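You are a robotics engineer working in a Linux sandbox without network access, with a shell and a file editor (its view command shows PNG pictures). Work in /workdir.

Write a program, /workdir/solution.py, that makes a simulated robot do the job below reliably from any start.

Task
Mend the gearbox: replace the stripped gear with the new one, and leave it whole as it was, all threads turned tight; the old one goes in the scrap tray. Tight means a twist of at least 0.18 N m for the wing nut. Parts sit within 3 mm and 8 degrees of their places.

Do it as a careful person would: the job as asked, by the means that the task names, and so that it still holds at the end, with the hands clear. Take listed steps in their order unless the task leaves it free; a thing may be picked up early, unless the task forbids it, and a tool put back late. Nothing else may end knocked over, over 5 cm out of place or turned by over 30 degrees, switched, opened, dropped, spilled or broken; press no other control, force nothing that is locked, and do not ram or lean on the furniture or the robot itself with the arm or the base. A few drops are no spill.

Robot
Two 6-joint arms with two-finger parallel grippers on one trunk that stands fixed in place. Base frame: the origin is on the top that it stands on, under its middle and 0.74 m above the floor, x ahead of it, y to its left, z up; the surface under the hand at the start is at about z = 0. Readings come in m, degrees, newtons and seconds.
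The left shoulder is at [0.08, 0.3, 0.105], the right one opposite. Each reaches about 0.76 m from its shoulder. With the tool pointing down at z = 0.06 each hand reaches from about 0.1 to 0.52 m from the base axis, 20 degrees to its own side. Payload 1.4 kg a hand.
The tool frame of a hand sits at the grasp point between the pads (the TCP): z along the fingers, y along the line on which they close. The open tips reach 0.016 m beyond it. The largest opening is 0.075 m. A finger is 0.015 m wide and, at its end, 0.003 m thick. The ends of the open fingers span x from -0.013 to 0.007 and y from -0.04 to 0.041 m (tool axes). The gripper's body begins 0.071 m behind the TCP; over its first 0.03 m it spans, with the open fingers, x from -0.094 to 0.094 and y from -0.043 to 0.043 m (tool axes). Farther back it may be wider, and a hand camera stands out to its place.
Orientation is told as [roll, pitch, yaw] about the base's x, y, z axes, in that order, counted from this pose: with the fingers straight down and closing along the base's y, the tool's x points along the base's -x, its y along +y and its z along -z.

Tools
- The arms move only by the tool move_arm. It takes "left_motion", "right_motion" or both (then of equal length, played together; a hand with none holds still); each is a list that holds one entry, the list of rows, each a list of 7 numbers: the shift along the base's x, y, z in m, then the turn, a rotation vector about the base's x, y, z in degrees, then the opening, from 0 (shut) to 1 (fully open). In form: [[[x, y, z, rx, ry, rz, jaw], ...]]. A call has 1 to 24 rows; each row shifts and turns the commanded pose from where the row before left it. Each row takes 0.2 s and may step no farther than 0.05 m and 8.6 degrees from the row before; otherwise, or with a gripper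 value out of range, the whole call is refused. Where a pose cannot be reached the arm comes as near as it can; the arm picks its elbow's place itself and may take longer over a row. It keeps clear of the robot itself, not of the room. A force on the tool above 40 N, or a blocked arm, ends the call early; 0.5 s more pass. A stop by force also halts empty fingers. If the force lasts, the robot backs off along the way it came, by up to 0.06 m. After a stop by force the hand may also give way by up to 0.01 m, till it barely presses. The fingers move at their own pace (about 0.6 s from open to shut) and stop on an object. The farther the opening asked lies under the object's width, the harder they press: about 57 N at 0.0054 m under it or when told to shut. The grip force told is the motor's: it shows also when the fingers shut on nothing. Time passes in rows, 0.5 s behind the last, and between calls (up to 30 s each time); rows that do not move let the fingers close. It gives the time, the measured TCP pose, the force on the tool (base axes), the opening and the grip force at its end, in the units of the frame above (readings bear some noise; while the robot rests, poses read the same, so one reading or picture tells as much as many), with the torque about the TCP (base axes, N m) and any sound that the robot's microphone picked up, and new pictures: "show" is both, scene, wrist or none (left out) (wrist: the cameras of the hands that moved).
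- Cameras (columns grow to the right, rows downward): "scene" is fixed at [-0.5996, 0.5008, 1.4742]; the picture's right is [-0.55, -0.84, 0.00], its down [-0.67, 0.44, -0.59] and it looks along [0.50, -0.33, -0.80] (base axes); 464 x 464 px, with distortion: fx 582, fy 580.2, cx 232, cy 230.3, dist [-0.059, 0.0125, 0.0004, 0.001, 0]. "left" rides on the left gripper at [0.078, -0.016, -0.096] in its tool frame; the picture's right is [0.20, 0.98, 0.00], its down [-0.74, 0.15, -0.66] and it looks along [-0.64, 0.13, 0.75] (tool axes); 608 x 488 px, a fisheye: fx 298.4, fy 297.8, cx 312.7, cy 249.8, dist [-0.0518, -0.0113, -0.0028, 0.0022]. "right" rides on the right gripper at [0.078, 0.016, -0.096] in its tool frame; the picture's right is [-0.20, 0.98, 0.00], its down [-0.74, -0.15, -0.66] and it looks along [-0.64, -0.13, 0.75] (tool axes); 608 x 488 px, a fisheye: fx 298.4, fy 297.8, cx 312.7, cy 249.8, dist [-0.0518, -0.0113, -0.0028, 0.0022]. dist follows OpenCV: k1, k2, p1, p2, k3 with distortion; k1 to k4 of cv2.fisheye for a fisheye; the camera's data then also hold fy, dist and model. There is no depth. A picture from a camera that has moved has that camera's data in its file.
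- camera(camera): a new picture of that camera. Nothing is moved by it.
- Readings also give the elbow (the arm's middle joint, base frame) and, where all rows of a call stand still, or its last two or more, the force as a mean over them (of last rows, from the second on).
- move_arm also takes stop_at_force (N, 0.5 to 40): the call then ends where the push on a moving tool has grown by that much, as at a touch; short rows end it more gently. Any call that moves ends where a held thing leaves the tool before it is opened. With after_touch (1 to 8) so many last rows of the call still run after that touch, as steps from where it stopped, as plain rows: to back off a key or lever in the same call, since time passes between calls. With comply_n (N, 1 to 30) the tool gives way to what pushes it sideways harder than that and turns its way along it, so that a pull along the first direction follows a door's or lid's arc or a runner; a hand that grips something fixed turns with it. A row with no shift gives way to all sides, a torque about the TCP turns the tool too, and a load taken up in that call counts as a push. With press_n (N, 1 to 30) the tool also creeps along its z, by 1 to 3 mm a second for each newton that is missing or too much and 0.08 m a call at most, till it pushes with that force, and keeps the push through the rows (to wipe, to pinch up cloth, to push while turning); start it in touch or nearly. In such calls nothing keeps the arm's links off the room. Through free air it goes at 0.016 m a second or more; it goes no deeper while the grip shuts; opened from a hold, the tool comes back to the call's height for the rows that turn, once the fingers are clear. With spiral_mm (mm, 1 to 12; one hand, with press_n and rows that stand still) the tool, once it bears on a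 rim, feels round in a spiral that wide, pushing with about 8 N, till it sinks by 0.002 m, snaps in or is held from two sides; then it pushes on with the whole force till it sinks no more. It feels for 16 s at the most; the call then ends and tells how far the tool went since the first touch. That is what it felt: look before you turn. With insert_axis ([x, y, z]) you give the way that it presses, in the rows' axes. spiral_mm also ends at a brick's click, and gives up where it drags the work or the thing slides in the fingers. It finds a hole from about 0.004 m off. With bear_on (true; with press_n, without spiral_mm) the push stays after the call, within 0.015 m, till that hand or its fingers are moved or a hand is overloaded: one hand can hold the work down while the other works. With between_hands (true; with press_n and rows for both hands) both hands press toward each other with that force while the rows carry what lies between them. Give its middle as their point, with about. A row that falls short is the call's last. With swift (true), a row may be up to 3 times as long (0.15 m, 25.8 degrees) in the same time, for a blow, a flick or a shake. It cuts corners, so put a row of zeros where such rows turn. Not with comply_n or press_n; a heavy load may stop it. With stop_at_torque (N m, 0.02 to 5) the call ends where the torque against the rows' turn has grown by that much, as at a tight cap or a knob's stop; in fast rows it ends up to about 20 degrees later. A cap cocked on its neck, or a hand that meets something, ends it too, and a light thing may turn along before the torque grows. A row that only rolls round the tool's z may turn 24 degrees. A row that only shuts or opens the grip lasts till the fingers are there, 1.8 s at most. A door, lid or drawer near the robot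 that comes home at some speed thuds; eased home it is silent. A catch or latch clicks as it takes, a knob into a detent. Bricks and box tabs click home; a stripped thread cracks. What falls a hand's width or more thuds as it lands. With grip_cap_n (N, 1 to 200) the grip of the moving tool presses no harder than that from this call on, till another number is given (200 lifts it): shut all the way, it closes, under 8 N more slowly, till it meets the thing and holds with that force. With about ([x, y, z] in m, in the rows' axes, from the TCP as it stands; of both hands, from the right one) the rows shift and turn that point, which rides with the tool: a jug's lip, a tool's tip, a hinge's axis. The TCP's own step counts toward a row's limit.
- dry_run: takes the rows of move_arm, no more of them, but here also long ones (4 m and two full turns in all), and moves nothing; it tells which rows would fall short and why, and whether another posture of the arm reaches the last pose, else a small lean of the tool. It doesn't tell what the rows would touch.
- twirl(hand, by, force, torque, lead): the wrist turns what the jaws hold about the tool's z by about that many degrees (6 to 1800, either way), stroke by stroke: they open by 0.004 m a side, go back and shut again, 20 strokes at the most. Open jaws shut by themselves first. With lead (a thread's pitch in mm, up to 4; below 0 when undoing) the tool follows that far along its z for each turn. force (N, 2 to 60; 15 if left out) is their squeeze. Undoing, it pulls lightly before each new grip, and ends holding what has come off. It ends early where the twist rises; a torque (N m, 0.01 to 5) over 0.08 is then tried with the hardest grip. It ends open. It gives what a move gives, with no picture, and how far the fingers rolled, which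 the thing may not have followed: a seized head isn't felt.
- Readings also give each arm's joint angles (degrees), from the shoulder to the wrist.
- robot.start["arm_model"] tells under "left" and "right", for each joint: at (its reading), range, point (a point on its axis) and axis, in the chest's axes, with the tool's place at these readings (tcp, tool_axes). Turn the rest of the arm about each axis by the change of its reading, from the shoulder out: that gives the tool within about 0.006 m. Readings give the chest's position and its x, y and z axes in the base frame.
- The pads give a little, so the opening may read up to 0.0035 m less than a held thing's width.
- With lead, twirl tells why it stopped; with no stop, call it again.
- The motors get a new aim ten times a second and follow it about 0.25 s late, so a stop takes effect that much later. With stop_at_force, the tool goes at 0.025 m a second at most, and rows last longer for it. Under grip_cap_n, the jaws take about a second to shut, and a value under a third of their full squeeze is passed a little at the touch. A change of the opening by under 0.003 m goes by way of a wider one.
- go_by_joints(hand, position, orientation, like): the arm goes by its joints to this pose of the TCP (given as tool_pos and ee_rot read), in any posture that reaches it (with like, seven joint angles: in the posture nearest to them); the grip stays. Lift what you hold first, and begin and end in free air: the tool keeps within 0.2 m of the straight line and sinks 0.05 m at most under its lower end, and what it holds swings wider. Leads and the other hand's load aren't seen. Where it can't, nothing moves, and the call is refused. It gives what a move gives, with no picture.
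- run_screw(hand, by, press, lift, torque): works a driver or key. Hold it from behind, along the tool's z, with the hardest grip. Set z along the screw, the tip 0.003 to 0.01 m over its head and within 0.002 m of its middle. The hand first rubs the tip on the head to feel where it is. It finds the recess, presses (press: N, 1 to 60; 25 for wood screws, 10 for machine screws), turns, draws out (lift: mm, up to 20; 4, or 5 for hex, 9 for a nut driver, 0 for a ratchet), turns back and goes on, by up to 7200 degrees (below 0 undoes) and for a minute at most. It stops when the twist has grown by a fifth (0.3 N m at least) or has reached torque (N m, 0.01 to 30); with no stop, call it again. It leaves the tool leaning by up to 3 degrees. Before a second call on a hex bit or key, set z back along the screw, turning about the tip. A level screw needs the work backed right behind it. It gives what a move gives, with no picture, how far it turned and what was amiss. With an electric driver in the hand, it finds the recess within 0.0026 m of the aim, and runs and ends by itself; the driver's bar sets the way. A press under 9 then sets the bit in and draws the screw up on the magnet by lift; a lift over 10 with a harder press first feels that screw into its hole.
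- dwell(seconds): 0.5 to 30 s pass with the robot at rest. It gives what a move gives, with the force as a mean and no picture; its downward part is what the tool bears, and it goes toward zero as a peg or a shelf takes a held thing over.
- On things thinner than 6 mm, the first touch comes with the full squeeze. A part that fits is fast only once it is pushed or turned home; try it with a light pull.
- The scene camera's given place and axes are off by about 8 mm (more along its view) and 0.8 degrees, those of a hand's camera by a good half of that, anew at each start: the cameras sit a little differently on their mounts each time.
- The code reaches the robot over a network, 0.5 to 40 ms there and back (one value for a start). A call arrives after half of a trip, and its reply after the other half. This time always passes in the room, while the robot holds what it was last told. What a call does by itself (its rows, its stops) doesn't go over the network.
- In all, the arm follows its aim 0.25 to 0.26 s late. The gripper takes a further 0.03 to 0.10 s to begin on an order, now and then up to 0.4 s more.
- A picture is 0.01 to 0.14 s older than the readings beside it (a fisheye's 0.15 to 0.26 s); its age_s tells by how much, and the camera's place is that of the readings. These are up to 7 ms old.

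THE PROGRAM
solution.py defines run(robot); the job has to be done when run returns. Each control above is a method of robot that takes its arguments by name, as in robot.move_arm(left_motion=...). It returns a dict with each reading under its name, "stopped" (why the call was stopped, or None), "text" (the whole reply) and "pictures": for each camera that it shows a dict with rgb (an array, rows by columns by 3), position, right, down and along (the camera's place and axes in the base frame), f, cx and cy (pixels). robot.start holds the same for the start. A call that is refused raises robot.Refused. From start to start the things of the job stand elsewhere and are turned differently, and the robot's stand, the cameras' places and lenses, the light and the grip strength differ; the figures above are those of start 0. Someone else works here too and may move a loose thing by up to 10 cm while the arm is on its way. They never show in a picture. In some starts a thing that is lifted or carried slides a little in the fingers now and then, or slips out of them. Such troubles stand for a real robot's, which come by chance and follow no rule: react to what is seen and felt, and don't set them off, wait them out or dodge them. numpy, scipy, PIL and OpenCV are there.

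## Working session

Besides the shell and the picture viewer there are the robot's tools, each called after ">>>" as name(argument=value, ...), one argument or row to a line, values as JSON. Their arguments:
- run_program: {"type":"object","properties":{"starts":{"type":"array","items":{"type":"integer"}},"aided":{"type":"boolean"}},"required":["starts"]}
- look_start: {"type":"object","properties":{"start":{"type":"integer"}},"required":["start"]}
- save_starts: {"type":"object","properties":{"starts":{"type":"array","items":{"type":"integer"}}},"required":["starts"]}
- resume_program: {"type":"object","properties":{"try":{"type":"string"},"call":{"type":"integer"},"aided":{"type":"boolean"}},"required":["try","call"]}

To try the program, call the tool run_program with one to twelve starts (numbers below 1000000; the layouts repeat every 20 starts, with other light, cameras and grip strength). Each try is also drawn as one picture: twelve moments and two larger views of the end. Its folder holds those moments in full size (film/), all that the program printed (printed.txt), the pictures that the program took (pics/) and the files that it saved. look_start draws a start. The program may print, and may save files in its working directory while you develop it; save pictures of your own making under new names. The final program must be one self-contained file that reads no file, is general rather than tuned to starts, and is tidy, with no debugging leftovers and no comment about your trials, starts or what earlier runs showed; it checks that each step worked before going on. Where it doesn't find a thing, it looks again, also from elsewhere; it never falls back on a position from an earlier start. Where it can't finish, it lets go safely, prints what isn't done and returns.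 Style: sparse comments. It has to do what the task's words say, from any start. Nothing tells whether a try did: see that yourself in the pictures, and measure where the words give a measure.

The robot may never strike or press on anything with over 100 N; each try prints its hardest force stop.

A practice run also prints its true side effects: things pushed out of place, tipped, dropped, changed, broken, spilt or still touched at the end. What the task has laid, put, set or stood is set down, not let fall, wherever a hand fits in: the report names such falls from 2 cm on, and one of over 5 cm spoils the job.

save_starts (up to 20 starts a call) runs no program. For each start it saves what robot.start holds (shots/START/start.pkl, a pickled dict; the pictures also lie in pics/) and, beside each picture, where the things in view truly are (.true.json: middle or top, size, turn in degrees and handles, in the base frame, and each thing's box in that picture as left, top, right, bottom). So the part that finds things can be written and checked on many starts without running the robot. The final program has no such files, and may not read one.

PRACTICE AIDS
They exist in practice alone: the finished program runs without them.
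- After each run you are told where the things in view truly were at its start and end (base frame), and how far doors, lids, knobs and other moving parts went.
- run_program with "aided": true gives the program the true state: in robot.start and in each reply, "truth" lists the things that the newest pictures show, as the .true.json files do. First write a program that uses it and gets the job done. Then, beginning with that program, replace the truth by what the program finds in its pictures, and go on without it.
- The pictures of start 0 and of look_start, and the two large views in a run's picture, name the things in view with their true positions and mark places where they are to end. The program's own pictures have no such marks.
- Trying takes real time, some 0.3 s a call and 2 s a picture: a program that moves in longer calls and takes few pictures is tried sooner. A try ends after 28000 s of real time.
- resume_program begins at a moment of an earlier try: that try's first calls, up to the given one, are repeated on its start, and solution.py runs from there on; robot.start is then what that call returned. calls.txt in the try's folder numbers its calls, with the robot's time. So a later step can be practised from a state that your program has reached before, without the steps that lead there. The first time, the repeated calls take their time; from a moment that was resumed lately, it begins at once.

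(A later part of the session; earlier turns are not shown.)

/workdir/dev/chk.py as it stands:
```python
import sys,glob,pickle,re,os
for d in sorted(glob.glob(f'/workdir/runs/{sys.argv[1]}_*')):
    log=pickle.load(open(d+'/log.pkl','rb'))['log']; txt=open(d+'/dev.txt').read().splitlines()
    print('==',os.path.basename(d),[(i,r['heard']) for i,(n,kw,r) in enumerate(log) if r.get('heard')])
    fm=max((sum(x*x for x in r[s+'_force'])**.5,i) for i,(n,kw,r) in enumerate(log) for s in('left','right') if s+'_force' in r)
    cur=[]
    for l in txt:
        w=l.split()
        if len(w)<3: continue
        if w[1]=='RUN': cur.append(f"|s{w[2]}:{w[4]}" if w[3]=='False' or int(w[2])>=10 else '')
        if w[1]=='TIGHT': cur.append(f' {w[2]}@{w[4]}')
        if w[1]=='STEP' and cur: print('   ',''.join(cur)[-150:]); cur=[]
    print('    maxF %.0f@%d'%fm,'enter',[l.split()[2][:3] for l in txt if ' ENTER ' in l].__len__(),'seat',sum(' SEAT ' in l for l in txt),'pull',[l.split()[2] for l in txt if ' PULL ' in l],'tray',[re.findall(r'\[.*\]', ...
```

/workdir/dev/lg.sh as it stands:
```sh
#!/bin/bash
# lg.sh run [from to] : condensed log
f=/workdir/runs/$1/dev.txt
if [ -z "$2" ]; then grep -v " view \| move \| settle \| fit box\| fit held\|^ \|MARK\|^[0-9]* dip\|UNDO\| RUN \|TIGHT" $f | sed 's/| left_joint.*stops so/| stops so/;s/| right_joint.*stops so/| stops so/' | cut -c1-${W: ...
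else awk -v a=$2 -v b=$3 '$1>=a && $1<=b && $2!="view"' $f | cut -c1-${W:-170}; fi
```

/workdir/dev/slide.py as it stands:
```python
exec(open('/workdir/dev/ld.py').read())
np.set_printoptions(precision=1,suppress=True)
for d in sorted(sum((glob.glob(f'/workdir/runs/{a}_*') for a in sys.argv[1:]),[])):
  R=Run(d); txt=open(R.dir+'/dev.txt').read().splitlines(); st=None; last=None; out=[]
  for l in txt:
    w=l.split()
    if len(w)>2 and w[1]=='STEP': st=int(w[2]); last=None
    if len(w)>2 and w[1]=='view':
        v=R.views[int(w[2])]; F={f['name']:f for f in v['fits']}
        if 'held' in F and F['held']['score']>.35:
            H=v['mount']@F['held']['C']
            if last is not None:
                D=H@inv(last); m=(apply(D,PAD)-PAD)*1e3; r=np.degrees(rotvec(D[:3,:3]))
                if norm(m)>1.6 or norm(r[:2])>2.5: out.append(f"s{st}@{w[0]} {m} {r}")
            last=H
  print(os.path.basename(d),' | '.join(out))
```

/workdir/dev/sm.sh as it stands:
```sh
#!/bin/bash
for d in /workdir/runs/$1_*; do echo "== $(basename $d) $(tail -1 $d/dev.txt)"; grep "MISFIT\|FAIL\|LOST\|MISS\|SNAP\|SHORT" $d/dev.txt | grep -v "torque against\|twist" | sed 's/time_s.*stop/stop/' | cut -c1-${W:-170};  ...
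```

```bash
cd /workdir; dev/sm.sh 028 | grep -v "torque grew\|SNAP" | cut -c1-130; python dev/chk.py 028 | grep -v "^    |\|^    [0-9@ -]*[0-9]@" | cut -c1-130; python dev/slide.py 028 | cut -c1-200; n=$(grep "STEP 8" runs/028_start115/dev.txt | cut -d' ' -f1); dev/lg.sh 028_start115 $n 400 | grep -v "settle\|fit box" | cut -c1-150 | tail -70
```

```text
== 028_start112 540 real 1674 sim 1000.5
== 028_start113 548 real 1670 sim 1010.9
== 028_start114 566 real 1697 sim 1027.0
== 028_start115 366 real 1092 sim 580.0
294 SHORT stopped in row 10 (left hand): the held thing left the tool; the commanded pose is now the measured one
294 LOST bearing [-0.1063  0.4175  0.0819] 0.0651, -0.299, 0.369]
359 FAIL the left hand cannot reach [0.    0.    0.099] Traceback (most recent call last):
364 SHORT stopped in row 7 (left hand): the force on the tool changed by as much as was asked; the commanded pose now lies on the 
== 028_start116 549 real 1687 sim 1012.5
== 028_start117 663 real 1920 sim 1214.9
435 MISFIT the second wing nut does not catch the thread
== 028_start118 549 real 1638 sim 995.7
== 028_start119 557 real 1658 sim 1009.6
== 028_start120 552 real 1715 sim 992.7
== 028_start121 543 real 1674 sim 983.8
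== 028_start122 562 real 1748 sim 1025.0
== 028_start123 549 real 1726 sim 999.7
== 028_start112 [(42, 'pop'), (530, 'snap')]
    maxF 19@352 enter 4 seat 4 pull ['14.6', '14.3', '0.6', '1.0'] tray ['[ 0.0113 -0.3187]', '[ 0.0157 -0.3212]']
== 028_start113 [(45, 'pop'), (538, 'snap')]
    maxF 18@538 enter 4 seat 4 pull ['14.5', '13.6', '0.7', '0.8'] tray ['[ 0.0103 -0.3207]', '[ 0.0128 -0.3217]']
== 028_start114 [(42, 'pop'), (556, 'snap')]
    maxF 26@448 enter 4 seat 4 pull ['15.6', '12.6', '0.8', '1.1'] tray ['[ 0.0092 -0.3209]', '[ 0.013 -0.322]']
== 028_start115 [(42, 'pop')]
    maxF 21@363 enter 3 seat 4 pull ['13.3', '17.1'] tray ['[ 0.0107 -0.3219]', '[ 0.0087 -0.3223]']
== 028_start116 [(42, 'pop'), (539, 'snap')]
    maxF 19@539 enter 4 seat 4 pull ['15.2', '13.3', '0.9', '0.6'] tray ['[ 0.0105 -0.3201]', '[ 0.0126 -0.3223]']
== 028_start117 [(45, 'pop'), (653, 'snap')]
    maxF 17@538 enter 5 seat 4 pull ['15.3', '15.0', '7.3', '5.9', '7.2', '8.8', '6.2', '7.1', '0.5', '1.0'] tray ['[ 0.0085 -0.32
== 028_start118 [(42, 'pop'), (539, 'snap')]
    maxF 21@539 enter 4 seat 4 pull ['14.6', '13.9', '1.0', '0.8'] tray ['[ 0.0113 -0.3205]', '[ 0.011  -0.3209]']
== 028_start119 [(41, 'pop'), (547, 'snap')]
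    maxF 16@547 enter 4 seat 4 pull ['15.4', '14.5', '0.7', '0.7'] tray ['[ 0.0104 -0.3199]', '[ 0.0151 -0.3209]']
== 028_start120 [(42, 'pop'), (542, 'snap')]
    maxF 19@347 enter 4 seat 4 pull ['14.3', '10.4', '0.9', '1.0'] tray ['[ 0.0102 -0.3197]', '[ 0.0132 -0.3219]']
== 028_start121 [(42, 'pop'), (533, 'snap')]
    maxF 16@348 enter 4 seat 4 pull ['13.4', '9.9', '1.2', '1.1'] tray ['[ 0.0105 -0.3201]', '[ 0.0108 -0.3223]']
== 028_start122 [(42, 'pop'), (552, 'snap')]
    maxF 19@449 enter 4 seat 4 pull ['12.5', '16.5', '0.6', '1.5'] tray ['[ 0.0109 -0.3224]', '[ 0.0157 -0.3223]']
== 028_start123 [(42, 'pop'), (539, 'snap')]
    maxF 17@436 enter 4 seat 4 pull ['17.0', '12.0', '1.1', '1.2'] tray ['[ 0.0103 -0.321 ]', '[ 0.0123 -0.3219]']
028_start112 
028_start113 
028_start114 s6@254 [-0.3 -0.   0.4] [0.5 2.5 0.4]
028_start115 s7@309 [ 1.3 -1.2 -0.4] [ -0.1  -6.9 -44.9] | s7@324 [-1.  -0.1 -0. ] [-1.2  6.3  0.1] | s8@356 [-0.9 -0.1 -1.1] [  0.1 -11.5  -0.1] | s8@359 [-1.   0.1  0.1] [  0.1 -10.3   0.5]
028_start116 s0@46 [-0.2  0.   0.2] [ 0.3  3.6 -0. ]
028_start117 s9@462 [-0.3 -0.4 -4.8] [-1.3  1.4 -5.9]
028_start118 
028_start119 s0@45 [-0.5  0.1  0.3] [ 0.3  3.5 -0. ]
028_start120 s3@198 [-1.4 -0.1  0.9] [-0.1  0.5 -0.1] | s11@529 [-0.2 -0.   0.3] [ 0.3  3.7 -0. ]
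028_start121 s3@199 [ 0.6 -0.2  5.9] [ 0.  -0.4 -2.7]
028_start122 
028_start123 
328 fit shaft bearing 0.21 160 [ 0.35 -0.1  -0.96 -0.01  0.01  0.  ]
328 MARK s8
328 STEP 8 fit the cover 521.6
329 move 19 [ 1.14 -1.04  0.5  -0.75 -0.61  0.43] [ 8.3 -5.4  2.4  0.7 -1.4 -1. ] [2.8, 2.4, 0.3] 
330 fit cover 0.71 432 [-134.58  414.32    1.34   -0.03    0.55   56.42]
332 move 4 [ 0.78 -0.44  0.28 -0.54 -0.06  1.37] [ 5.9 -2.9  0.8  0.5 -0.7  0.5] [2.0, 3.8, 2.1] 
333 fit cover 0.63 426 [-134.24  415.47    1.08    0.01    0.45   56.32]
334 move 4 [-0.13 -0.81  0.3  -0.09 -0.11  0.3 ] [-0.3 -0.1  2.6  0.4 -0.5  0.5] [-0.2, 0.7, 3.0] 
335 fit cover 0.59 410 [-134.07  415.09    1.25    0.06    0.39   56.25]
337 fit held 0.57 346 [ 1.02  0.08 -0.5   0.03  0.35 -0.04]
338 move 4 [-0.01 -0.35 -0.42  0.06 -0.02  0.09] [ 1.6  1.8  3.5  0.6 -0.5  0.1] [-0.8, -0.1, -5.2] 
339 move 19 [-2.18  1.27 -2.43  0.16 -0.31 -1.65] [17.4 11.2  2.7 -0.6 -0.7  1. ] [-5.2, 4.0, -6.4] 
340 fit held 0.55 346 [-1.32 -0.08  0.6   0.08 -0.23  0.08]
341 move 4 [-1.02  1.05 -0.94  0.7   0.19 -0.79] [ 6.2  8.1 -2.4  0.8  0.6  0.5] [-0.8, -0.2, -0.6] 
342 fit held 0.53 346 [-0.71 -0.23  0.07  0.15 -0.27  0.09]
349 dip [ 7.3  1.4 10.1 -1.2 -2.2  0.4] [1.6, -0.5, -1.6] 
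350 fit held 0.52 346 [-0.06 -0.25  0.    0.16 -0.07  0.07]
350 ENTER cover [ -7.7  -0.1 111.1   1.3   2.1  -0.3]
351 move 5 [-0.32  1.36  0.29 -1.67  0.09 -0.36] [  7.7  -0.7 -10.2   0.1  -0.1   0. ] [2.4, -2.8, 6.6] 
352 fit held 0.52 346 [-0.26 -0.2  -0.02  0.14 -0.33 -0.05]
355 move 8 [ 0.03  1.68  1.51 -1.48  0.15 -0.07] [ -0.2   0.6 -17.1   1.    1.3  -0.1] [0.8, 0.4, 18.2] 
356 fit held 0.62 320 [-13.06  -0.06  -0.34  -0.06 -11.48   0.13]
356 SEAT cover [  5.9  -1.7  74.8  -1.4 -12.8   0.3] [0.8, 0.4, 18.2] []
357 move 16 [-0.13  1.19 -0.4   0.75 -0.07  0.25] [-1.1  1.5 -5.4  0.8  1.5  0.5] [1.1, -0.2, 5.9] 
358 move 4 [ 0.03  2.51  0.48 -0.63  0.53  0.18] [  1.    1.1 -17.6   1.7   1.7   0.2] [0.6, 0.8, 19.2] 
359 fit held 0.7 318 [-11.66   0.22  -1.28  -0.19 -10.34  -0.46]
359 SEAT cover [  5.7  -1.8  74.2  -2.  -12.3  -0.4] [0.6, 0.8, 19.2] []
359 FAIL the left hand cannot reach [0.    0.    0.099] Traceback (most recent call last):
359 MARK fail
363 move 10 [-0.35 -0.65 -0.2  -0.44 -0.13 -0.28] [ 1.2 -2.8  3.7 -0.5 -1.3 -0.1] [-2.9, 2.0, -1.8] 
364 SHORT time_s: 574.6 | left_tool_pos: [0.3592, 0.1026, 0.1018] | left_ee_rot: [-2.4, 1.4, 0.4] | left_force: [-1.9, 1.0, 0.7] | left_moment: [0.14,
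364 move 15 [  0.09   4.65  10.37 -12.43  -0.19  -0.31] [ -0.4   0.  -74.4   1.2   2.3  -0.2] [-1.9, 1.0, 0.7] 
366 move 15 [-0.42 -2.56  3.09 -0.94 -0.1   1.01] [-10.   -2.3  -2.6  -0.1  -0.6   1.7] [2.7, 1.8, 2.6] 
366 real 1092 sim 580.0
```

```bash
cd /workdir; ls; ls dev exp src; wc -l src/*; cat src/f_job.py
```

```text
dev
exp
lay.py
pics
runs
shots
solution.py
src
start0
dev:
ba.py
ba1.pkl
ba2.pkl
ba2.py
build.py
cam.py
chk.py
dl.py
ev.py
fing.pkl
fing.py
fit.py
gb.py
hooks.py
kin.py
ld.py
lg.sh
lib0.py
lib1.py
mont.py
nut.py
plan.py
slide.py
sm.sh
src_024
src_027

exp:
drop.py
e1.py
e10.py
e11.py
e12.py
e13.py
e14.py
e15.py
e2.py
e3.py
e4.py
e5.py
e6.py
e7.py
e8.py
e9.py
full.py
lag.py
lib2.py

src:
a_geo.py
b_see.py
c_shapes.py
d_find.py
e_arm.py
f_job.py
  153 src/a_geo.py
  219 src/b_see.py
  162 src/c_shapes.py
  147 src/d_find.py
  327 src/e_arm.py
  637 src/f_job.py
 1645 total
# ---------------------------------------------------------------- the job

TIGHT = .38
NUT_TILT, NUT_START = 12 * DEG, 48 * DEG
WORK_AREA = (-.33, .12), (-.56, .62)


def centred(hold):
    """A part's pose in the tool's frame as the flat pads make it: with its axis midway between them."""
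    return frame(rot([-hold[1, 2], 0, 0]) @ hold[:3, :3], hold[:3, 3] * [1, 0, 1])


def inside(box, p):
    """How far a point lies inside a rectangle; below zero outside it."""
    (x0, x1), (y0, y1) = box
    return min(p[0] - x0, x1 - p[0], p[1] - y0, y1 - p[1])


class Job:
    def __init__(self, robot):
        self.robot, self.arms, self.views, self.tray, self.kept_free = robot, {}, [], None, None
        self.cap, self.cover = Cap('cap', place(z=.092)), Cover('cover', place(z=.056))
        self.nuts = [Nut(f'{name} wing nut', place(*at, .0637)) for name, at in zip(('first', 'second'), STUDS)]
        self.bearing = Bearing('bearing', place(z=.069))
        self.old, self.new = Gear('stripped gear', place(z=.033)), Gear('new gear', place(z=.033))
        self.mounted, self.loose = [self.old, self.bearing, self.cover, *self.nuts, self.cap], []

    # looking

    def gearbox(self, but=None):
        parts = [part for part in self.mounted if part is not but]
        return Gearbox([part for part in parts if self.cover not in parts or not isinstance(part, (Gear, Bearing))])

    def look(self, arm, search=False):
        """Takes a picture; measures from it what the hand holds and where the hand is."""
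        view, others = arm.snap(), []
        if arm.held:
            if not isinstance(arm.held, Nut):
                self.measure_hold(arm, view)
            others = [Placed(arm.held, inv(arm.mount) @ arm.hold)]
        view.located = arm.locate(view, self.gearbox(), others, search)
        return view

    def measure_hold(self, arm, view):
        part, to_part = arm.held, adjoint(inv(arm.hold) @ frame(p=PAD))
        cov = to_part @ spread([.002, .0004, .002], [1, 4, 3]) @ to_part.T
        if not part.period:
            cov[5], cov[:, 5], cov[5, 5] = 0, 0, 1e-8
        C0 = inv(arm.mount) @ centred(arm.hold)
        others = [Placed(Shaft(), inv(view.T))]
        fit = max((Fit(view, part, C0, cov, others, s) for s in ((2, 1.2, 1.2), (8, 5, 3, 2, 1.2))), key=lambda f: f.score)
        dev_fit('held', view, fit, inv(C0) @ fit.C)  # dev
        if fit.score > .35:
            arm.hold = arm.mount @ fit.C

    def calibrate(self, arm):
        arm.measure_mount(self.robot.start['pictures'][arm.side])
        distance, toward = norm(arm.base), arm.bearing([0, 0])
        arm.move(arm.facing(arm.base + (arm.tool[:3, 3] - arm.base) * [.8, .8, 0] + .17 * UP, 12 * DEG))
        found = 0
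        for short, turn, z, tilt, spin in [(.09, 0, .19, 15, 0), (.08, 10, .17, 10, -30), (.08, -10, .17, 10, 30), (.02, 0, .17, 22, 0)] * 2:
            p = arm.polar(min(distance - short, .38), toward + turn * DEG, z)
            arm.move(arm.leaning(arm.facing(p, tilt * DEG, spin * DEG)))
            found += self.look(arm, search=not found).located
            if found == 4:
                return
        raise Trouble(f'the {arm.side} camera does not make out the gearbox')

    def aside(self, arm, r, degrees, z=0.):
        """The point at distance r from the arm's base, that many degrees to its own side."""
        return arm.polar(r, arm.outward * degrees * DEG + yaw_of(arm.world), z)

    def survey(self, arm):
        for r, degrees in ((.22, -50), (.26, -10), (.26, 30), (.24, 70)):
            p = self.aside(arm, r, degrees, .15)
            if inside(WORK_AREA, p) > 0:
                self.go(arm, arm.facing(p, 5 * DEG))
                self.views.append(self.look(arm))

    def seek(self, view, part, near, reach):
        """Updates a loose part's pose if the view shows it."""
        twins = [other.pose[:2, 3] for other in self.loose if other is not part and type(other) is type(part)]
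        fit = find_part(view, part, near, reach, [Placed(self.gearbox(), inv(view.T))], twins)
        dev_fit(part.name, view, fit, view.T @ fit.C)  # dev
        if fit.score < (.36 if reach < .03 else .43) or fit.count < 50:
            return False
        T = view.T @ fit.C
        turn = wrap(yaw_of(T) - yaw_of(part.pose), part.period) if part.period else 0
        part.pose = place(*T[:3, 3], yaw_of(part.pose) + turn)
        return True

    def search(self, arm, part):
        """Looks over the arm's side of the table, first where the part was last."""
        near = part.pose[:2, 3]
        above = arm.polar(np.clip(norm(near - arm.base[:2]), .16, .4), arm.bearing(near), .12)
        spots = [self.aside(arm, r, degrees, .15) for r, degrees in grid((.19, .29), np.arange(-50, 101, 30))]
        for p in [above] + sorted(spots, key=lambda p: norm(p[:2] - near)):
            if inside(WORK_AREA, p) > -.02:
                self.go(arm, arm.leaning(arm.facing(p)), opening=.075)
                view = self.look(arm)
                if self.seek(view, part, near, .012) or self.seek(view, part, p[:2], .12):
                    return True
        return False

    def on_shaft(self, view, part):
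        """The part's pose if the view shows it on its shaft or stud."""
        fit = find_on_shaft(view, part, [Placed(self.gearbox(but=part), inv(view.T))])
        dev_fit('shaft ' + part.name, view, fit, inv(part.seat) @ view.T @ fit.C)  # dev
        T = view.T @ fit.C
        if fit.score > .4 and fit.count > 40:
            return place(*part.seat[:2, 3], max(T[2, 3], part.seat[2, 3]), yaw_of(T))

    def spot_tray(self, view, near, reach):
        middle, score = find_tray(view, near, reach)
        dev_note('tray', middle, round(score, 2))  # dev
        return middle if score > .2 else None

    # getting about

    def route(self, arm, T, higher=0.):
        hang = arm.tool[2, 3] - arm.carried[2, 3] if arm.held else .016
        margin = .095 + (arm.held.radius if arm.held else .03)

        def floor(p):
            away = min(norm(p[:2]), norm(p[:2] - [.07, -.14]) + .04) - margin
            return hang + higher + np.clip(.134 - away, .05, .134)

        return arm.route(T, floor)

    def go(self, arm, T, **options):
        """Travels to a pose, clear of the gearbox, the other hand and what lies on the table."""
        for other in self.arms.values():
            if other is not arm and norm(other.tool[:2, 3] - T[:2, 3]) < .3:
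                self.withdraw(other)
        if not any(arm.move(*self.route(arm, T, higher), step=.04, **options) for higher in (0, .03)):
            raise Trouble(f'the {arm.side} hand is held up on its way')

    def withdraw(self, arm):
        self.go(arm, arm.facing(self.aside(arm, .24, 25, .15), 8 * DEG))

    def nearest(self, p):
        return min(self.arms.values(), key=lambda arm: norm(arm.base[:2] - p[:2]) - .01 * arm.outward)

    def obstacles(self, but=None):
        """Upright cylinders (x, y, radius, height) that the hands keep out of."""
        out = [(*arm.base[:2], .06, .16) for arm in self.arms.values()] + [(*self.pole, .07, 1.)]
        out += [(0, 0, .062, .088), (0, 0, .015, .125), *[(*at, .02, .085) for at in STUDS], (.07, .03, .025, .06)]
        out += [(.07, y, .04, .085) for y in (-.09, -.125, -.16)]
        out += [(*part.pose[:2, 3], part.radius, part.pose[2, 3] + part.height) for part in self.loose if part is not but]
        return np.array(out + ([] if self.tray is None or but is self.old else [(*self.tray, .105, .03)]))

    def clearance(self, T, part):
        """How far the open hand stays from everything but the part."""
        half = part.opening / 2
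        X = apply(T, np.vstack([corners((-.006, .007), (-half - .003, half + .003), [.016]),
                                corners((-.03, .007), (-half - .008, half + .008), [-.012]),
                                corners((-.053, .007), (-half - .02, half + .02), [-.04]),
                                corners([-.093], (-half - .02, 0, half + .02), [-.057]),
                                corners((0, .05), (-.045, 0, .045), [-.071]), corners([.1], (-.035, 0, .035), (-.071, -.11))]))
        x, y, r, h = self.obstacles(part).T[:, :, None]
        return np.maximum(np.hypot(X[:, 0] - x, X[:, 1] - y) - r, X[:, 2] - h).min()

    def choose(self, arm, part, options):
        """Of (cost, pose) pairs, the cheapest pose that leaves the hand room and that the arm can get to."""
        rated = [(cost - min(self.clearance(T, part), .015), T) for cost, T in options
                 if abs(wrap(heading(T) - arm.bearing(T[:3, 3]))) < 110 * DEG and arm.room(raised(T, .005)) > 0]
        for _, T in sorted(rated, key=lambda option: option[0]):
            inward = frame(p=arm.base - arm.polar(.005, arm.bearing(T[:3, 3]), .003)) @ T
            if self.clearance(T, part) > 0 and arm.passes([*self.route(arm, arm.leaning(raised(T, .04))), T, inward]):
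                return T

    def stance(self, arm, part):
        """The heading and the least tilt with which the arm can carry a part up and down the shaft."""
        if isinstance(part, Nut):
            return 90 * DEG, NUT_TILT
        yaw = 0. if part is self.cover else arm.bearing([0, 0])
        for tilt in np.arange(0, 36) * DEG:
            if arm.room(place(z=SHAFT_TOP + .014) @ part.grasp(yaw, tilt)) > (.5 + .4 * part.weight) * DEG:
                return yaw, tilt
        raise Trouble(f'the {arm.side} hand cannot reach the shaft')

    # taking and leaving

    def close_on(self, arm, part, T):
        arm.settle(T, .001, 3)
        arm.rest(opening=0)
        if abs(arm.width - part.width) > .003:
            arm.grip(part.opening)
            return False
        self.take(arm, part)
        return True

    def take(self, arm, part):
        arm.held, arm.hold = part, centred(inv(arm.tool) @ part.pose)
        for group in (self.mounted, self.loose):
            if part in group:
                group.remove(part)

    def let_go(self, arm, rise):
        part, arm.load = arm.held, 0.
        arm.rest()
        part.pose, arm.held = arm.carried, None
        arm.grip(part.opening)
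        arm.move(arm.leaning(raised(arm.tool, rise)), step=.012, free=False)

    def take_off(self, arm, part):
        z = part.pose[2, 3]
        T = place(z=z) @ part.grasp(*self.stance(arm, part))
        self.go(arm, arm.leaning(raised(T, max(.035, .137 - z - part.tip))), opening=part.opening)
        self.look(arm)
        for _ in range(3):
            arm.move(T, step=.012)
            self.look(arm)
            if self.close_on(arm, part, T):
                break
            arm.move(arm.leaning(raised(T, .03)), step=.012)
        else:
            raise Trouble(f'the fingers do not get hold of the {part.name}')
        self.look(arm)
        arm.load = part.weight
        self.draw_up(arm, raised(T, SHAFT_TOP - z))

    def draw_up(self, arm, T):
        """Lifts the held part past the pose T, where it leaves the shaft."""
        for extra in (.013, .018, .025):
            arm.move(arm.leaning(raised(T, extra)), step=.008, free=False)
            self.look(arm)
            if arm.carried[2, 3] > SHAFT_TOP + .006:
                return
        raise Trouble(f'the {arm.held.name} does not come off the shaft')

    def free_spots(self, arm, part):
        """Places on the table or the plate where the part can wait, the best first."""
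        things = self.obstacles(part)[:, :3]
        if self.kept_free is not None and part is not self.cover and self.cover in self.mounted:
            things = np.vstack([things, [*self.kept_free[:2], self.cover.radius]])
        spots = []
        for r, degrees in grid(np.arange(.18, .39, .02), np.arange(-60, 121, 5)):
            p = self.aside(arm, r, degrees)
            edge = inside(PLATE, p)
            p[2] = PLATE_TOP * (edge > 0)
            gap = min((np.hypot(*(things[:, :2] - p[:2]).T) - things[:, 2]).min(), abs(edge) + .015) - max(part.radius, .03)
            if gap > .02 and inside(WORK_AREA, p) > 0 and WORK_AREA[0][0] + part.radius < p[0] < 0:
                spots.append((.5 * norm(p) - 2 * min(gap, .06) + abs(r - .29) + 3 * max(0, .22 - r) + 10 * p[2], p))
        return (p for _, p in sorted(spots, key=lambda spot: spot[0]) if self.is_clear(p, part.radius + .012))

    def is_clear(self, spot, radius):
        for view in sorted(self.views, key=lambda view: norm(view.T[:3, 3] + .2 * view.T[:3, 2] - spot))[:3]:
            edges = clutter(view, spot, radius)
            if edges is not None:
                return edges < .45
        return False

    def upright(self, arm, p, facing):
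        """The tool's pose that has the held part stand upright at p, with the hand at about that heading."""
        T = place(*p) @ inv(arm.hold)
        return place(*p, wrap(facing - heading(T))) @ inv(arm.hold)

    def set_down(self, arm, p):
        part = arm.held
        T = self.choose(arm, part, [(abs(spin) * 1e-4, self.upright(arm, p, arm.bearing(p) + spin * DEG)) for spin in span(60, 20)])
        if T is None:
            return False
        self.go(arm, arm.leaning(raised(T, .025)))
        self.look(arm)
        arm.move(raised(self.upright(arm, p, heading(T)), -.005), step=.005, free=False)
        if arm.carried[2, 3] > p[2] + .012:
            return False
        self.let_go(arm, .05)
        self.loose.append(part)
        self.seek(self.look(arm), part, p, .015)
        return True

    def park(self, arm):
        if not any(self.set_down(arm, spot) for spot in self.free_spots(arm, arm.held)):
            raise Trouble(f'there is no room for the {arm.held.name}')

    def scrap(self, arm):
        moved = False
        for _ in range(4):
            self.go(arm, arm.leaning(self.upright(arm, [*self.tray, .08], arm.bearing(self.tray))))
            view = self.look(arm)
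            for solid in arm.held.solids:
                rims = np.vstack([circle(solid.r0, z, step=.02)[0] for z in (solid.z0, solid.z1)])
                view.block(apply(inv(arm.mount) @ arm.hold, rims))
            seen = self.spot_tray(view, self.tray, .12)
            if seen is None:
                continue
            there = norm(seen - self.tray) < .025
            if moved or not there:
                self.tray, moved = seen, True
            if there and self.set_down(arm, np.r_[self.tray, .004]):
                return
        raise Trouble('the stripped gear does not go into the tray')
< truncated lines 368-412 >
...raise Trouble(f'the {part.name} is out of reach')
            if self.pick_up(arm, part, T):
                if other == tilt:
                    return
                self.park(arm)
        raise Trouble(f'the fingers do not get hold of the {part.name}')

    def recover(self, arm):
        """Finds out whether a part that has slipped is on the gearbox or on the table."""
        part, arm.held, arm.load = arm.held, None, 0.
        at = arm.carried
        arm.grip(part.opening)
        pose = None
        if norm(at[:2, 3] - part.seat[:2, 3]) < .03:
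            self.go(arm, arm.leaning(arm.facing(part.seat[:3, 3] * [1, 1, 0] + .15 * UP, 10 * DEG)), opening=.075)
            pose = self.on_shaft(self.look(arm), part)
        part.pose = place(*at[:2, 3], 0, yaw_of(at)) if pose is None else pose
        (self.loose if pose is None else self.mounted).append(part)

    # putting together

    def over_seat(self, arm, facing, z):
        """The tool's pose that has the held part in line with its seat, its underside at height z."""
        part = arm.held
        turn = wrap(facing - heading(part.seat @ inv(arm.hold)))
        if part.period and not isinstance(part, Nut):
            turn -= wrap(turn, part.period)
        return place(*part.seat[:2, 3], z, turn) @ inv(arm.hold)

    def enter(self, arm, facing):
        """Threads the held part's bore over the end of the shaft."""
        self.go(arm, arm.leaning(self.over_seat(arm, facing, SHAFT_TOP + .013)))
        self.look(arm)
        for dx, dy in [(0, 0), (0, 0), (1, 0), (-1, 0), (0, 1), (0, -1), (2, 0), (-2, 0)]:
            arm.move(arm.leaning(self.over_seat(arm, facing, SHAFT_TOP + .006)), step=.006)
            self.look(arm)
            arm.dip(frame(p=rot([0, 0, facing]) @ [.0012 * dx, .0012 * dy, 0]) @ self.over_seat(arm, facing, SHAFT_TOP), .004, .01)
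            self.look(arm)
            dev_note('ENTER', arm.held.name, (log(arm.carried) * [1e3, 1e3, 1e3, 57.3, 57.3, 57.3]).round(1))  # dev
            if arm.carried[2, 3] < SHAFT_TOP - .004:
                return True
        return False

    def snap_home(self, arm, T, press):
        """Pushes the cap onto its catch and tries it with a light pull."""
        for force in (press, -3):
            arm.move(T, step=.005, free=False, press=force)
        self.look(arm)
        dev_note('SNAP', (log(arm.carried) * [1e3, 1e3, 1e3, 57.3, 57.3, 57.3]).round(1), arm.reply[arm.side + '_force'], tr('spline cap'))  # dev
        return arm.carried[2, 3] < self.cap.seat[2, 3] + .002

    def push_home(self, arm, facing):
        """Slides the held part down the shaft, rocking it where teeth or studs are in the way."""
        part, z = arm.held, arm.held.seat[2, 3]
        if part.period:
            arm.move(self.over_seat(arm, facing, z + .028), step=.006, free=False)
            self.look(arm)
            arm.settle(self.over_seat(arm, facing, z + .028), .001, 2)
        for wiggle in (0, 2, 4, 8, 16, 32):
            T = self.over_seat(arm, facing, z)
            if wiggle:
                turns = [place(yaw=s * wiggle * DEG) @ raised(T, max(0, -arm.error(T)[2] - .004)) for s in (1, -1, 0)]
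                arm.move(*turns, step=.006, free=False, press=3)
            arm.move(T, step=.005, free=False, press=6 + wiggle / 2)
            self.look(arm)
            dev_note('SEAT', part.name, (log(arm.carried) * [1e3, 1e3, 1e3, 57.3, 57.3, 57.3]).round(1), arm.reply[arm.side + '_force'], tr(part.name))  # dev
            if arm.carried[2, 3] < z + .0022 if part is not self.cap else self.snap_home(arm, T, 14 + wiggle / 2):
                return True
        return False

    def put_on(self, arm):
        part = arm.held
        facing, z = self.stance(arm, part)[0], part.seat[2, 3]
        if not (self.enter(arm, facing) and self.push_home(arm, facing)):
            self.draw_up(arm, self.over_seat(arm, facing, SHAFT_TOP))
            raise Misfit(f'the {part.name} does not go home')
        self.let_go(arm, .14 - z - part.tip)
        part.pose = part.seat
        self.mounted.append(part)
        seen = self.on_shaft(self.look(arm), part)
        if seen is not None and seen[2, 3] > z + .005:
            part.pose = seen
            raise Misfit(f'the {part.name} does not stay home')

    # wing nuts

    def spin(self, arm, nut):
        """The hand's heading, counted from the line from the arm's base to the nut's stud."""
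        return wrap(heading(arm.tool) - arm.bearing(nut.seat[:3, 3]))

    def at_nut(self, arm, nut, spin, z):
        """The tool's pose for a nut whose underside is at height z."""
        facing = arm.bearing(nut.seat[:3, 3]) + spin
        if arm.held:
            return self.over_seat(arm, facing, z)
        return place(*nut.seat[:2, 3], max(z, nut.seat[2, 3] + .0015)) @ nut.grasp(facing, NUT_TILT)

    def along_wings(self, arm, nut, middle):
        """The spin, within a quarter turn of middle, that has the wings between the pads."""
        return wrap(find_turn(self.look(arm), nut) + 90 * DEG - arm.bearing(nut.seat[:3, 3]) - middle, np.pi) + middle

    def swing(self, arm, nut, spin, z, step=23, then=(), hold=1, **options):
        """Turns the hand about the nut's stud, step degrees to a row."""
        start = self.spin(arm, nut)
        spins = np.linspace(start, spin, int(abs(spin - start) / (step * DEG)) + 2)[1:]
        return arm.move(*[self.at_nut(arm, nut, s, z) for s in spins], *then, step=1, hold=hold, swift=step > 8.5, **options)

    def regrip(self, arm, nut, spin, z):
        """Opens the fingers, swings them round well above the cover and takes the nut again."""
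        nut.pose = place(*nut.seat[:2, 3], z)
        arm.rest()
        for within in (.002, .001, .001, .001, .001):
            T = self.at_nut(arm, nut, spin, z)
            self.swing(arm, nut, spin, max(z, nut.seat[2, 3] + .007), then=[T], opening=.05)
            if norm(arm.error(T)[:3]) > 1.5 * within:
                arm.settle(T, within, 3)
            arm.rest(opening=0)
            if abs(arm.width - nut.width) < .003:
                return
            dev_note('MISS', arm.width, (arm.error(T)[:3] * 1e3).round(1))  # dev
            z += .0015 * np.sign(arm.width - nut.width)
            arm.grip(.05)
            spin = self.along_wings(arm, nut, np.clip(spin, -15 * DEG, 15 * DEG))
        raise Trouble(f'the fingers do not get hold of the {nut.name}')

    def comes_free(self, arm, low):
        """Tries with a light pull whether the nut in the fingers, held at height low before, is off its thread."""
        arm.move(raised(arm.tool, .008), step=.003, free=False)
        dev_note('PULL', round((arm.tool[2, 3] - low) * 1000, 1), arm.reply[arm.side + '_force'], tr('wing nut'))  # dev
        return arm.tool[2, 3] > low + .0045

    def unscrew(self, arm, nut):
        z = nut.pose[2, 3]
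        self.go(arm, arm.leaning(self.at_nut(arm, nut, 0, z + .04)), opening=.06)
        spin = self.along_wings(arm, nut, -15 * DEG)
        arm.move(self.at_nut(arm, nut, 0, z + .006), step=.008)
        self.look(arm)
        for stroke in range(24):
            self.regrip(arm, nut, spin, z)
            low, hold = arm.tool[2, 3], inv(arm.tool) @ place(*nut.seat[:2, 3], z, heading(arm.tool) + 90 * DEG)
            self.swing(arm, nut, 90 * DEG, z + .009, free=False)
            dev_note('UNDO', stroke, arm.width, round((arm.tool[2, 3] - low) * 1000, 1), arm.reply[arm.side + '_force'], tr('wing nut'))  # dev
            if arm.tool[2, 3] > low + .002 and self.comes_free(arm, low + .001):
                nut.pose = arm.tool @ hold
                self.take(arm, nut)
                arm.move(arm.leaning(raised(arm.tool, .02)), step=.008, free=False)
                return
            z, spin = min(z + .0005, STUD_TOP), -90 * DEG
        raise Trouble(f'the {nut.name} does not come off')

    def start_thread(self, arm):
        """Sets the held nut on its stud and turns it until a light pull shows that it has caught."""
        nut = arm.held
        spin = np.clip(wrap(NUT_START - arm.bearing(nut.seat[:3, 3]) - 45 * DEG, np.pi) + 45 * DEG, -10 * DEG, 95 * DEG)
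        for shift in (0, .002, -.002, 0, .004, -.004):
            self.go(arm, arm.leaning(self.at_nut(arm, nut, spin, STUD_TOP + .015)))
            self.measure_hold(arm, self.look(arm))
            hold, arm.hold = arm.hold, frame(p=[shift, 0, 0]) @ arm.hold
            arm.move(self.at_nut(arm, nut, spin, STUD_TOP + .008), step=.006)
            self.look(arm)
            arm.dip(self.at_nut(arm, nut, spin, STUD_TOP), .004, .005, .0008)
            self.swing(arm, nut, -90 * DEG, STUD_TOP - .002, 8, press=3, free=False, stop_at_torque=.25)
            if not self.comes_free(arm, arm.tool[2, 3] - .001):
                return
            arm.hold = hold
        arm.move(arm.leaning(raised(arm.tool, .02)), step=.008, free=False)
        raise Misfit(f'the {nut.name} does not catch the thread')

    def tighten(self, arm, nut, z, idle):
        """Turns on in small steps till the twist is enough, or the wrist is at its end."""
        for spin in np.arange(self.spin(arm, nut) - 4 * DEG, -106 * DEG, -4 * DEG):
            arm.move(self.at_nut(arm, nut, spin, z), step=1, hold=1, free=False)
            twist = arm.reply[arm.side + '_moment'][2] - idle
            dev_note('TIGHT', round(twist, 2), np.degrees(arm.q_aim - arm.q)[5].round(1), round(self.spin(arm, nut) / DEG), tr('wing nut'))  # dev
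            if twist > TIGHT:
                return True
        return False

    def screw_on(self, arm):
        nut = arm.held
        self.start_thread(arm)
        arm.held, nut.pose = None, nut.seat
        self.mounted.append(nut)
        z, idle, snug = STUD_TOP - .0005, [], False
        for stroke in range(24):
            self.regrip(arm, nut, min(self.spin(arm, nut) + np.pi, 95 * DEG), z)
            z = max(z - .0005, nut.seat[2, 3])
            free = not snug and self.swing(arm, nut, -90 * DEG, z, 8, hold=0, free=False, stop_at_torque=.1)
            twist, usual = arm.reply[arm.side + '_moment'][2], np.median(idle) if len(idle) > 2 else .1
            dev_note('RUN', stroke, free, twist, arm.width, round(self.spin(arm, nut) / DEG), tr('wing nut'))  # dev
            if free and twist < usual + .1:
                idle.append(twist)
            elif self.tighten(arm, nut, z, usual):
                break
            else:
                snug = arm.reply[arm.side + '_moment'][2] > usual + .1
        else:
            raise Trouble(f'the {nut.name} does not get tight')
        arm.rest()
        arm.grip(.05)
        arm.move(arm.leaning(raised(arm.tool, .04)), step=.01, free=False)
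        self.on_shaft(self.look(arm), nut)  # dev
        if stroke < 8:
            raise Misfit(f'the {nut.name} jams before it is down')
        nut.pose = nut.seat

    # the whole job

    def begin(self):
        picture = self.robot.start['pictures']['scene']
        for _ in range(3):
            base = find_gearbox(View(picture), self.gearbox())
            if base is not None:
                break
            picture = self.robot.camera(camera='scene')['pictures']['scene']
        else:
            raise Trouble('the gearbox is not to be seen')
        self.pole = inv(base)[:2, 3]
        arms = [Arm(self.robot, side, base) for side in ('right', 'left')]
        for arm in arms:
            self.arms[arm.side] = arm
            self.calibrate(arm)
            self.survey(arm)
        ahead = [(view, view.T[:2, 3] + .12 * view.T[:2, 2] / norm(view.T[:2, 2])) for view in self.views]
        self.tray, score = max((find_tray(view, near, .14) for view, near in ahead), key=lambda found: found[1])
        dev_note('tray', self.tray, score)  # dev
        if score < .2:
            raise Trouble('the scrap tray is not to be seen')
        if not (any(self.seek(view, self.new, near, .15) for view, near in ahead[::-1]) or any(self.search(arm, self.new) for arm in arms[::-1])):
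            raise Trouble('the new gear is not to be seen')
        self.loose.append(self.new)
        self.kept_free = next(self.free_spots(self.nearest([0, 0]), self.cover), None)

    def handle(self, part, leave):
        """Takes the part from where it is and hands it to leave; after a slip or a misfit it is taken again."""
        arm = self.nearest(self.tray if part is self.old else part.pose[:2, 3] if part is self.new else part.seat[:2, 3])
        for _ in range(4):
            try:
                if arm.held:
                    self.park(arm)
                if part not in self.mounted:
                    self.fetch(arm, part)
                elif isinstance(part, Nut):
                    self.unscrew(arm, part)
                else:
                    self.take_off(arm, part)
                return leave(arm)
            except Lost as trouble:
                dev_note('LOST', part.name, arm.tool[:3, 3], arm.reply['text'][-300:]), dev_mark('lost', self)  # dev
                last = trouble
                self.recover(arm)
            except Misfit as trouble:
                dev_note('MISFIT', trouble), dev_mark('misfit', self)  # dev
                last = trouble
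        raise last

    def steps(self):
        for part in (self.cap, *self.nuts, self.cover, self.bearing):
            yield f'take off the {part.name}', part, self.park
        yield 'scrap the stripped gear', self.old, self.scrap
        for part in (self.new, self.bearing, self.cover, *self.nuts[::-1], self.cap):
            yield f'fit the {part.name}', part, self.screw_on if isinstance(part, Nut) else self.put_on

    def put_by(self, arm):
        """Parks what the hand holds, unless it is on the gearbox."""
        if arm.held and (norm((arm.carried - arm.held.seat)[:2, 3]) > .01 or arm.carried[2, 3] > SHAFT_TOP):
            self.park(arm)

    def lower(self, arm):
        """Lets what the hand holds down onto whatever is below it."""
        if arm.held:
            arm.move(raised(arm.tool, -arm.carried[2, 3]), step=.005, free=False, stop_at_force=10)

    def release(self, arm):
        arm.held, arm.load = None, 0.
        arm.rest(opening=max(arm.width + .015, .05))

    def stand_down(self):
        """Puts down what the hands still hold and takes them clear."""
        for arm in self.arms.values():
            for act in (self.put_by, self.lower, self.release, self.withdraw):
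                try:
                    act(arm)
                except (Trouble, self.robot.Refused) as trouble:
                    print(f'While clearing the {arm.side} hand: {trouble}.')


def run(robot):
    job = Job(robot)
    steps = list(job.steps())
    try:
        job.begin()
        while steps:
            job.handle(*steps[0][1:])
            steps.pop(0)
        print('The gearbox is mended.')
    except (Trouble, robot.Refused) as trouble:
        print(f'Stopped: {trouble}. Not done: {", ".join(step[0] for step in steps)}.')
    job.stand_down()
```

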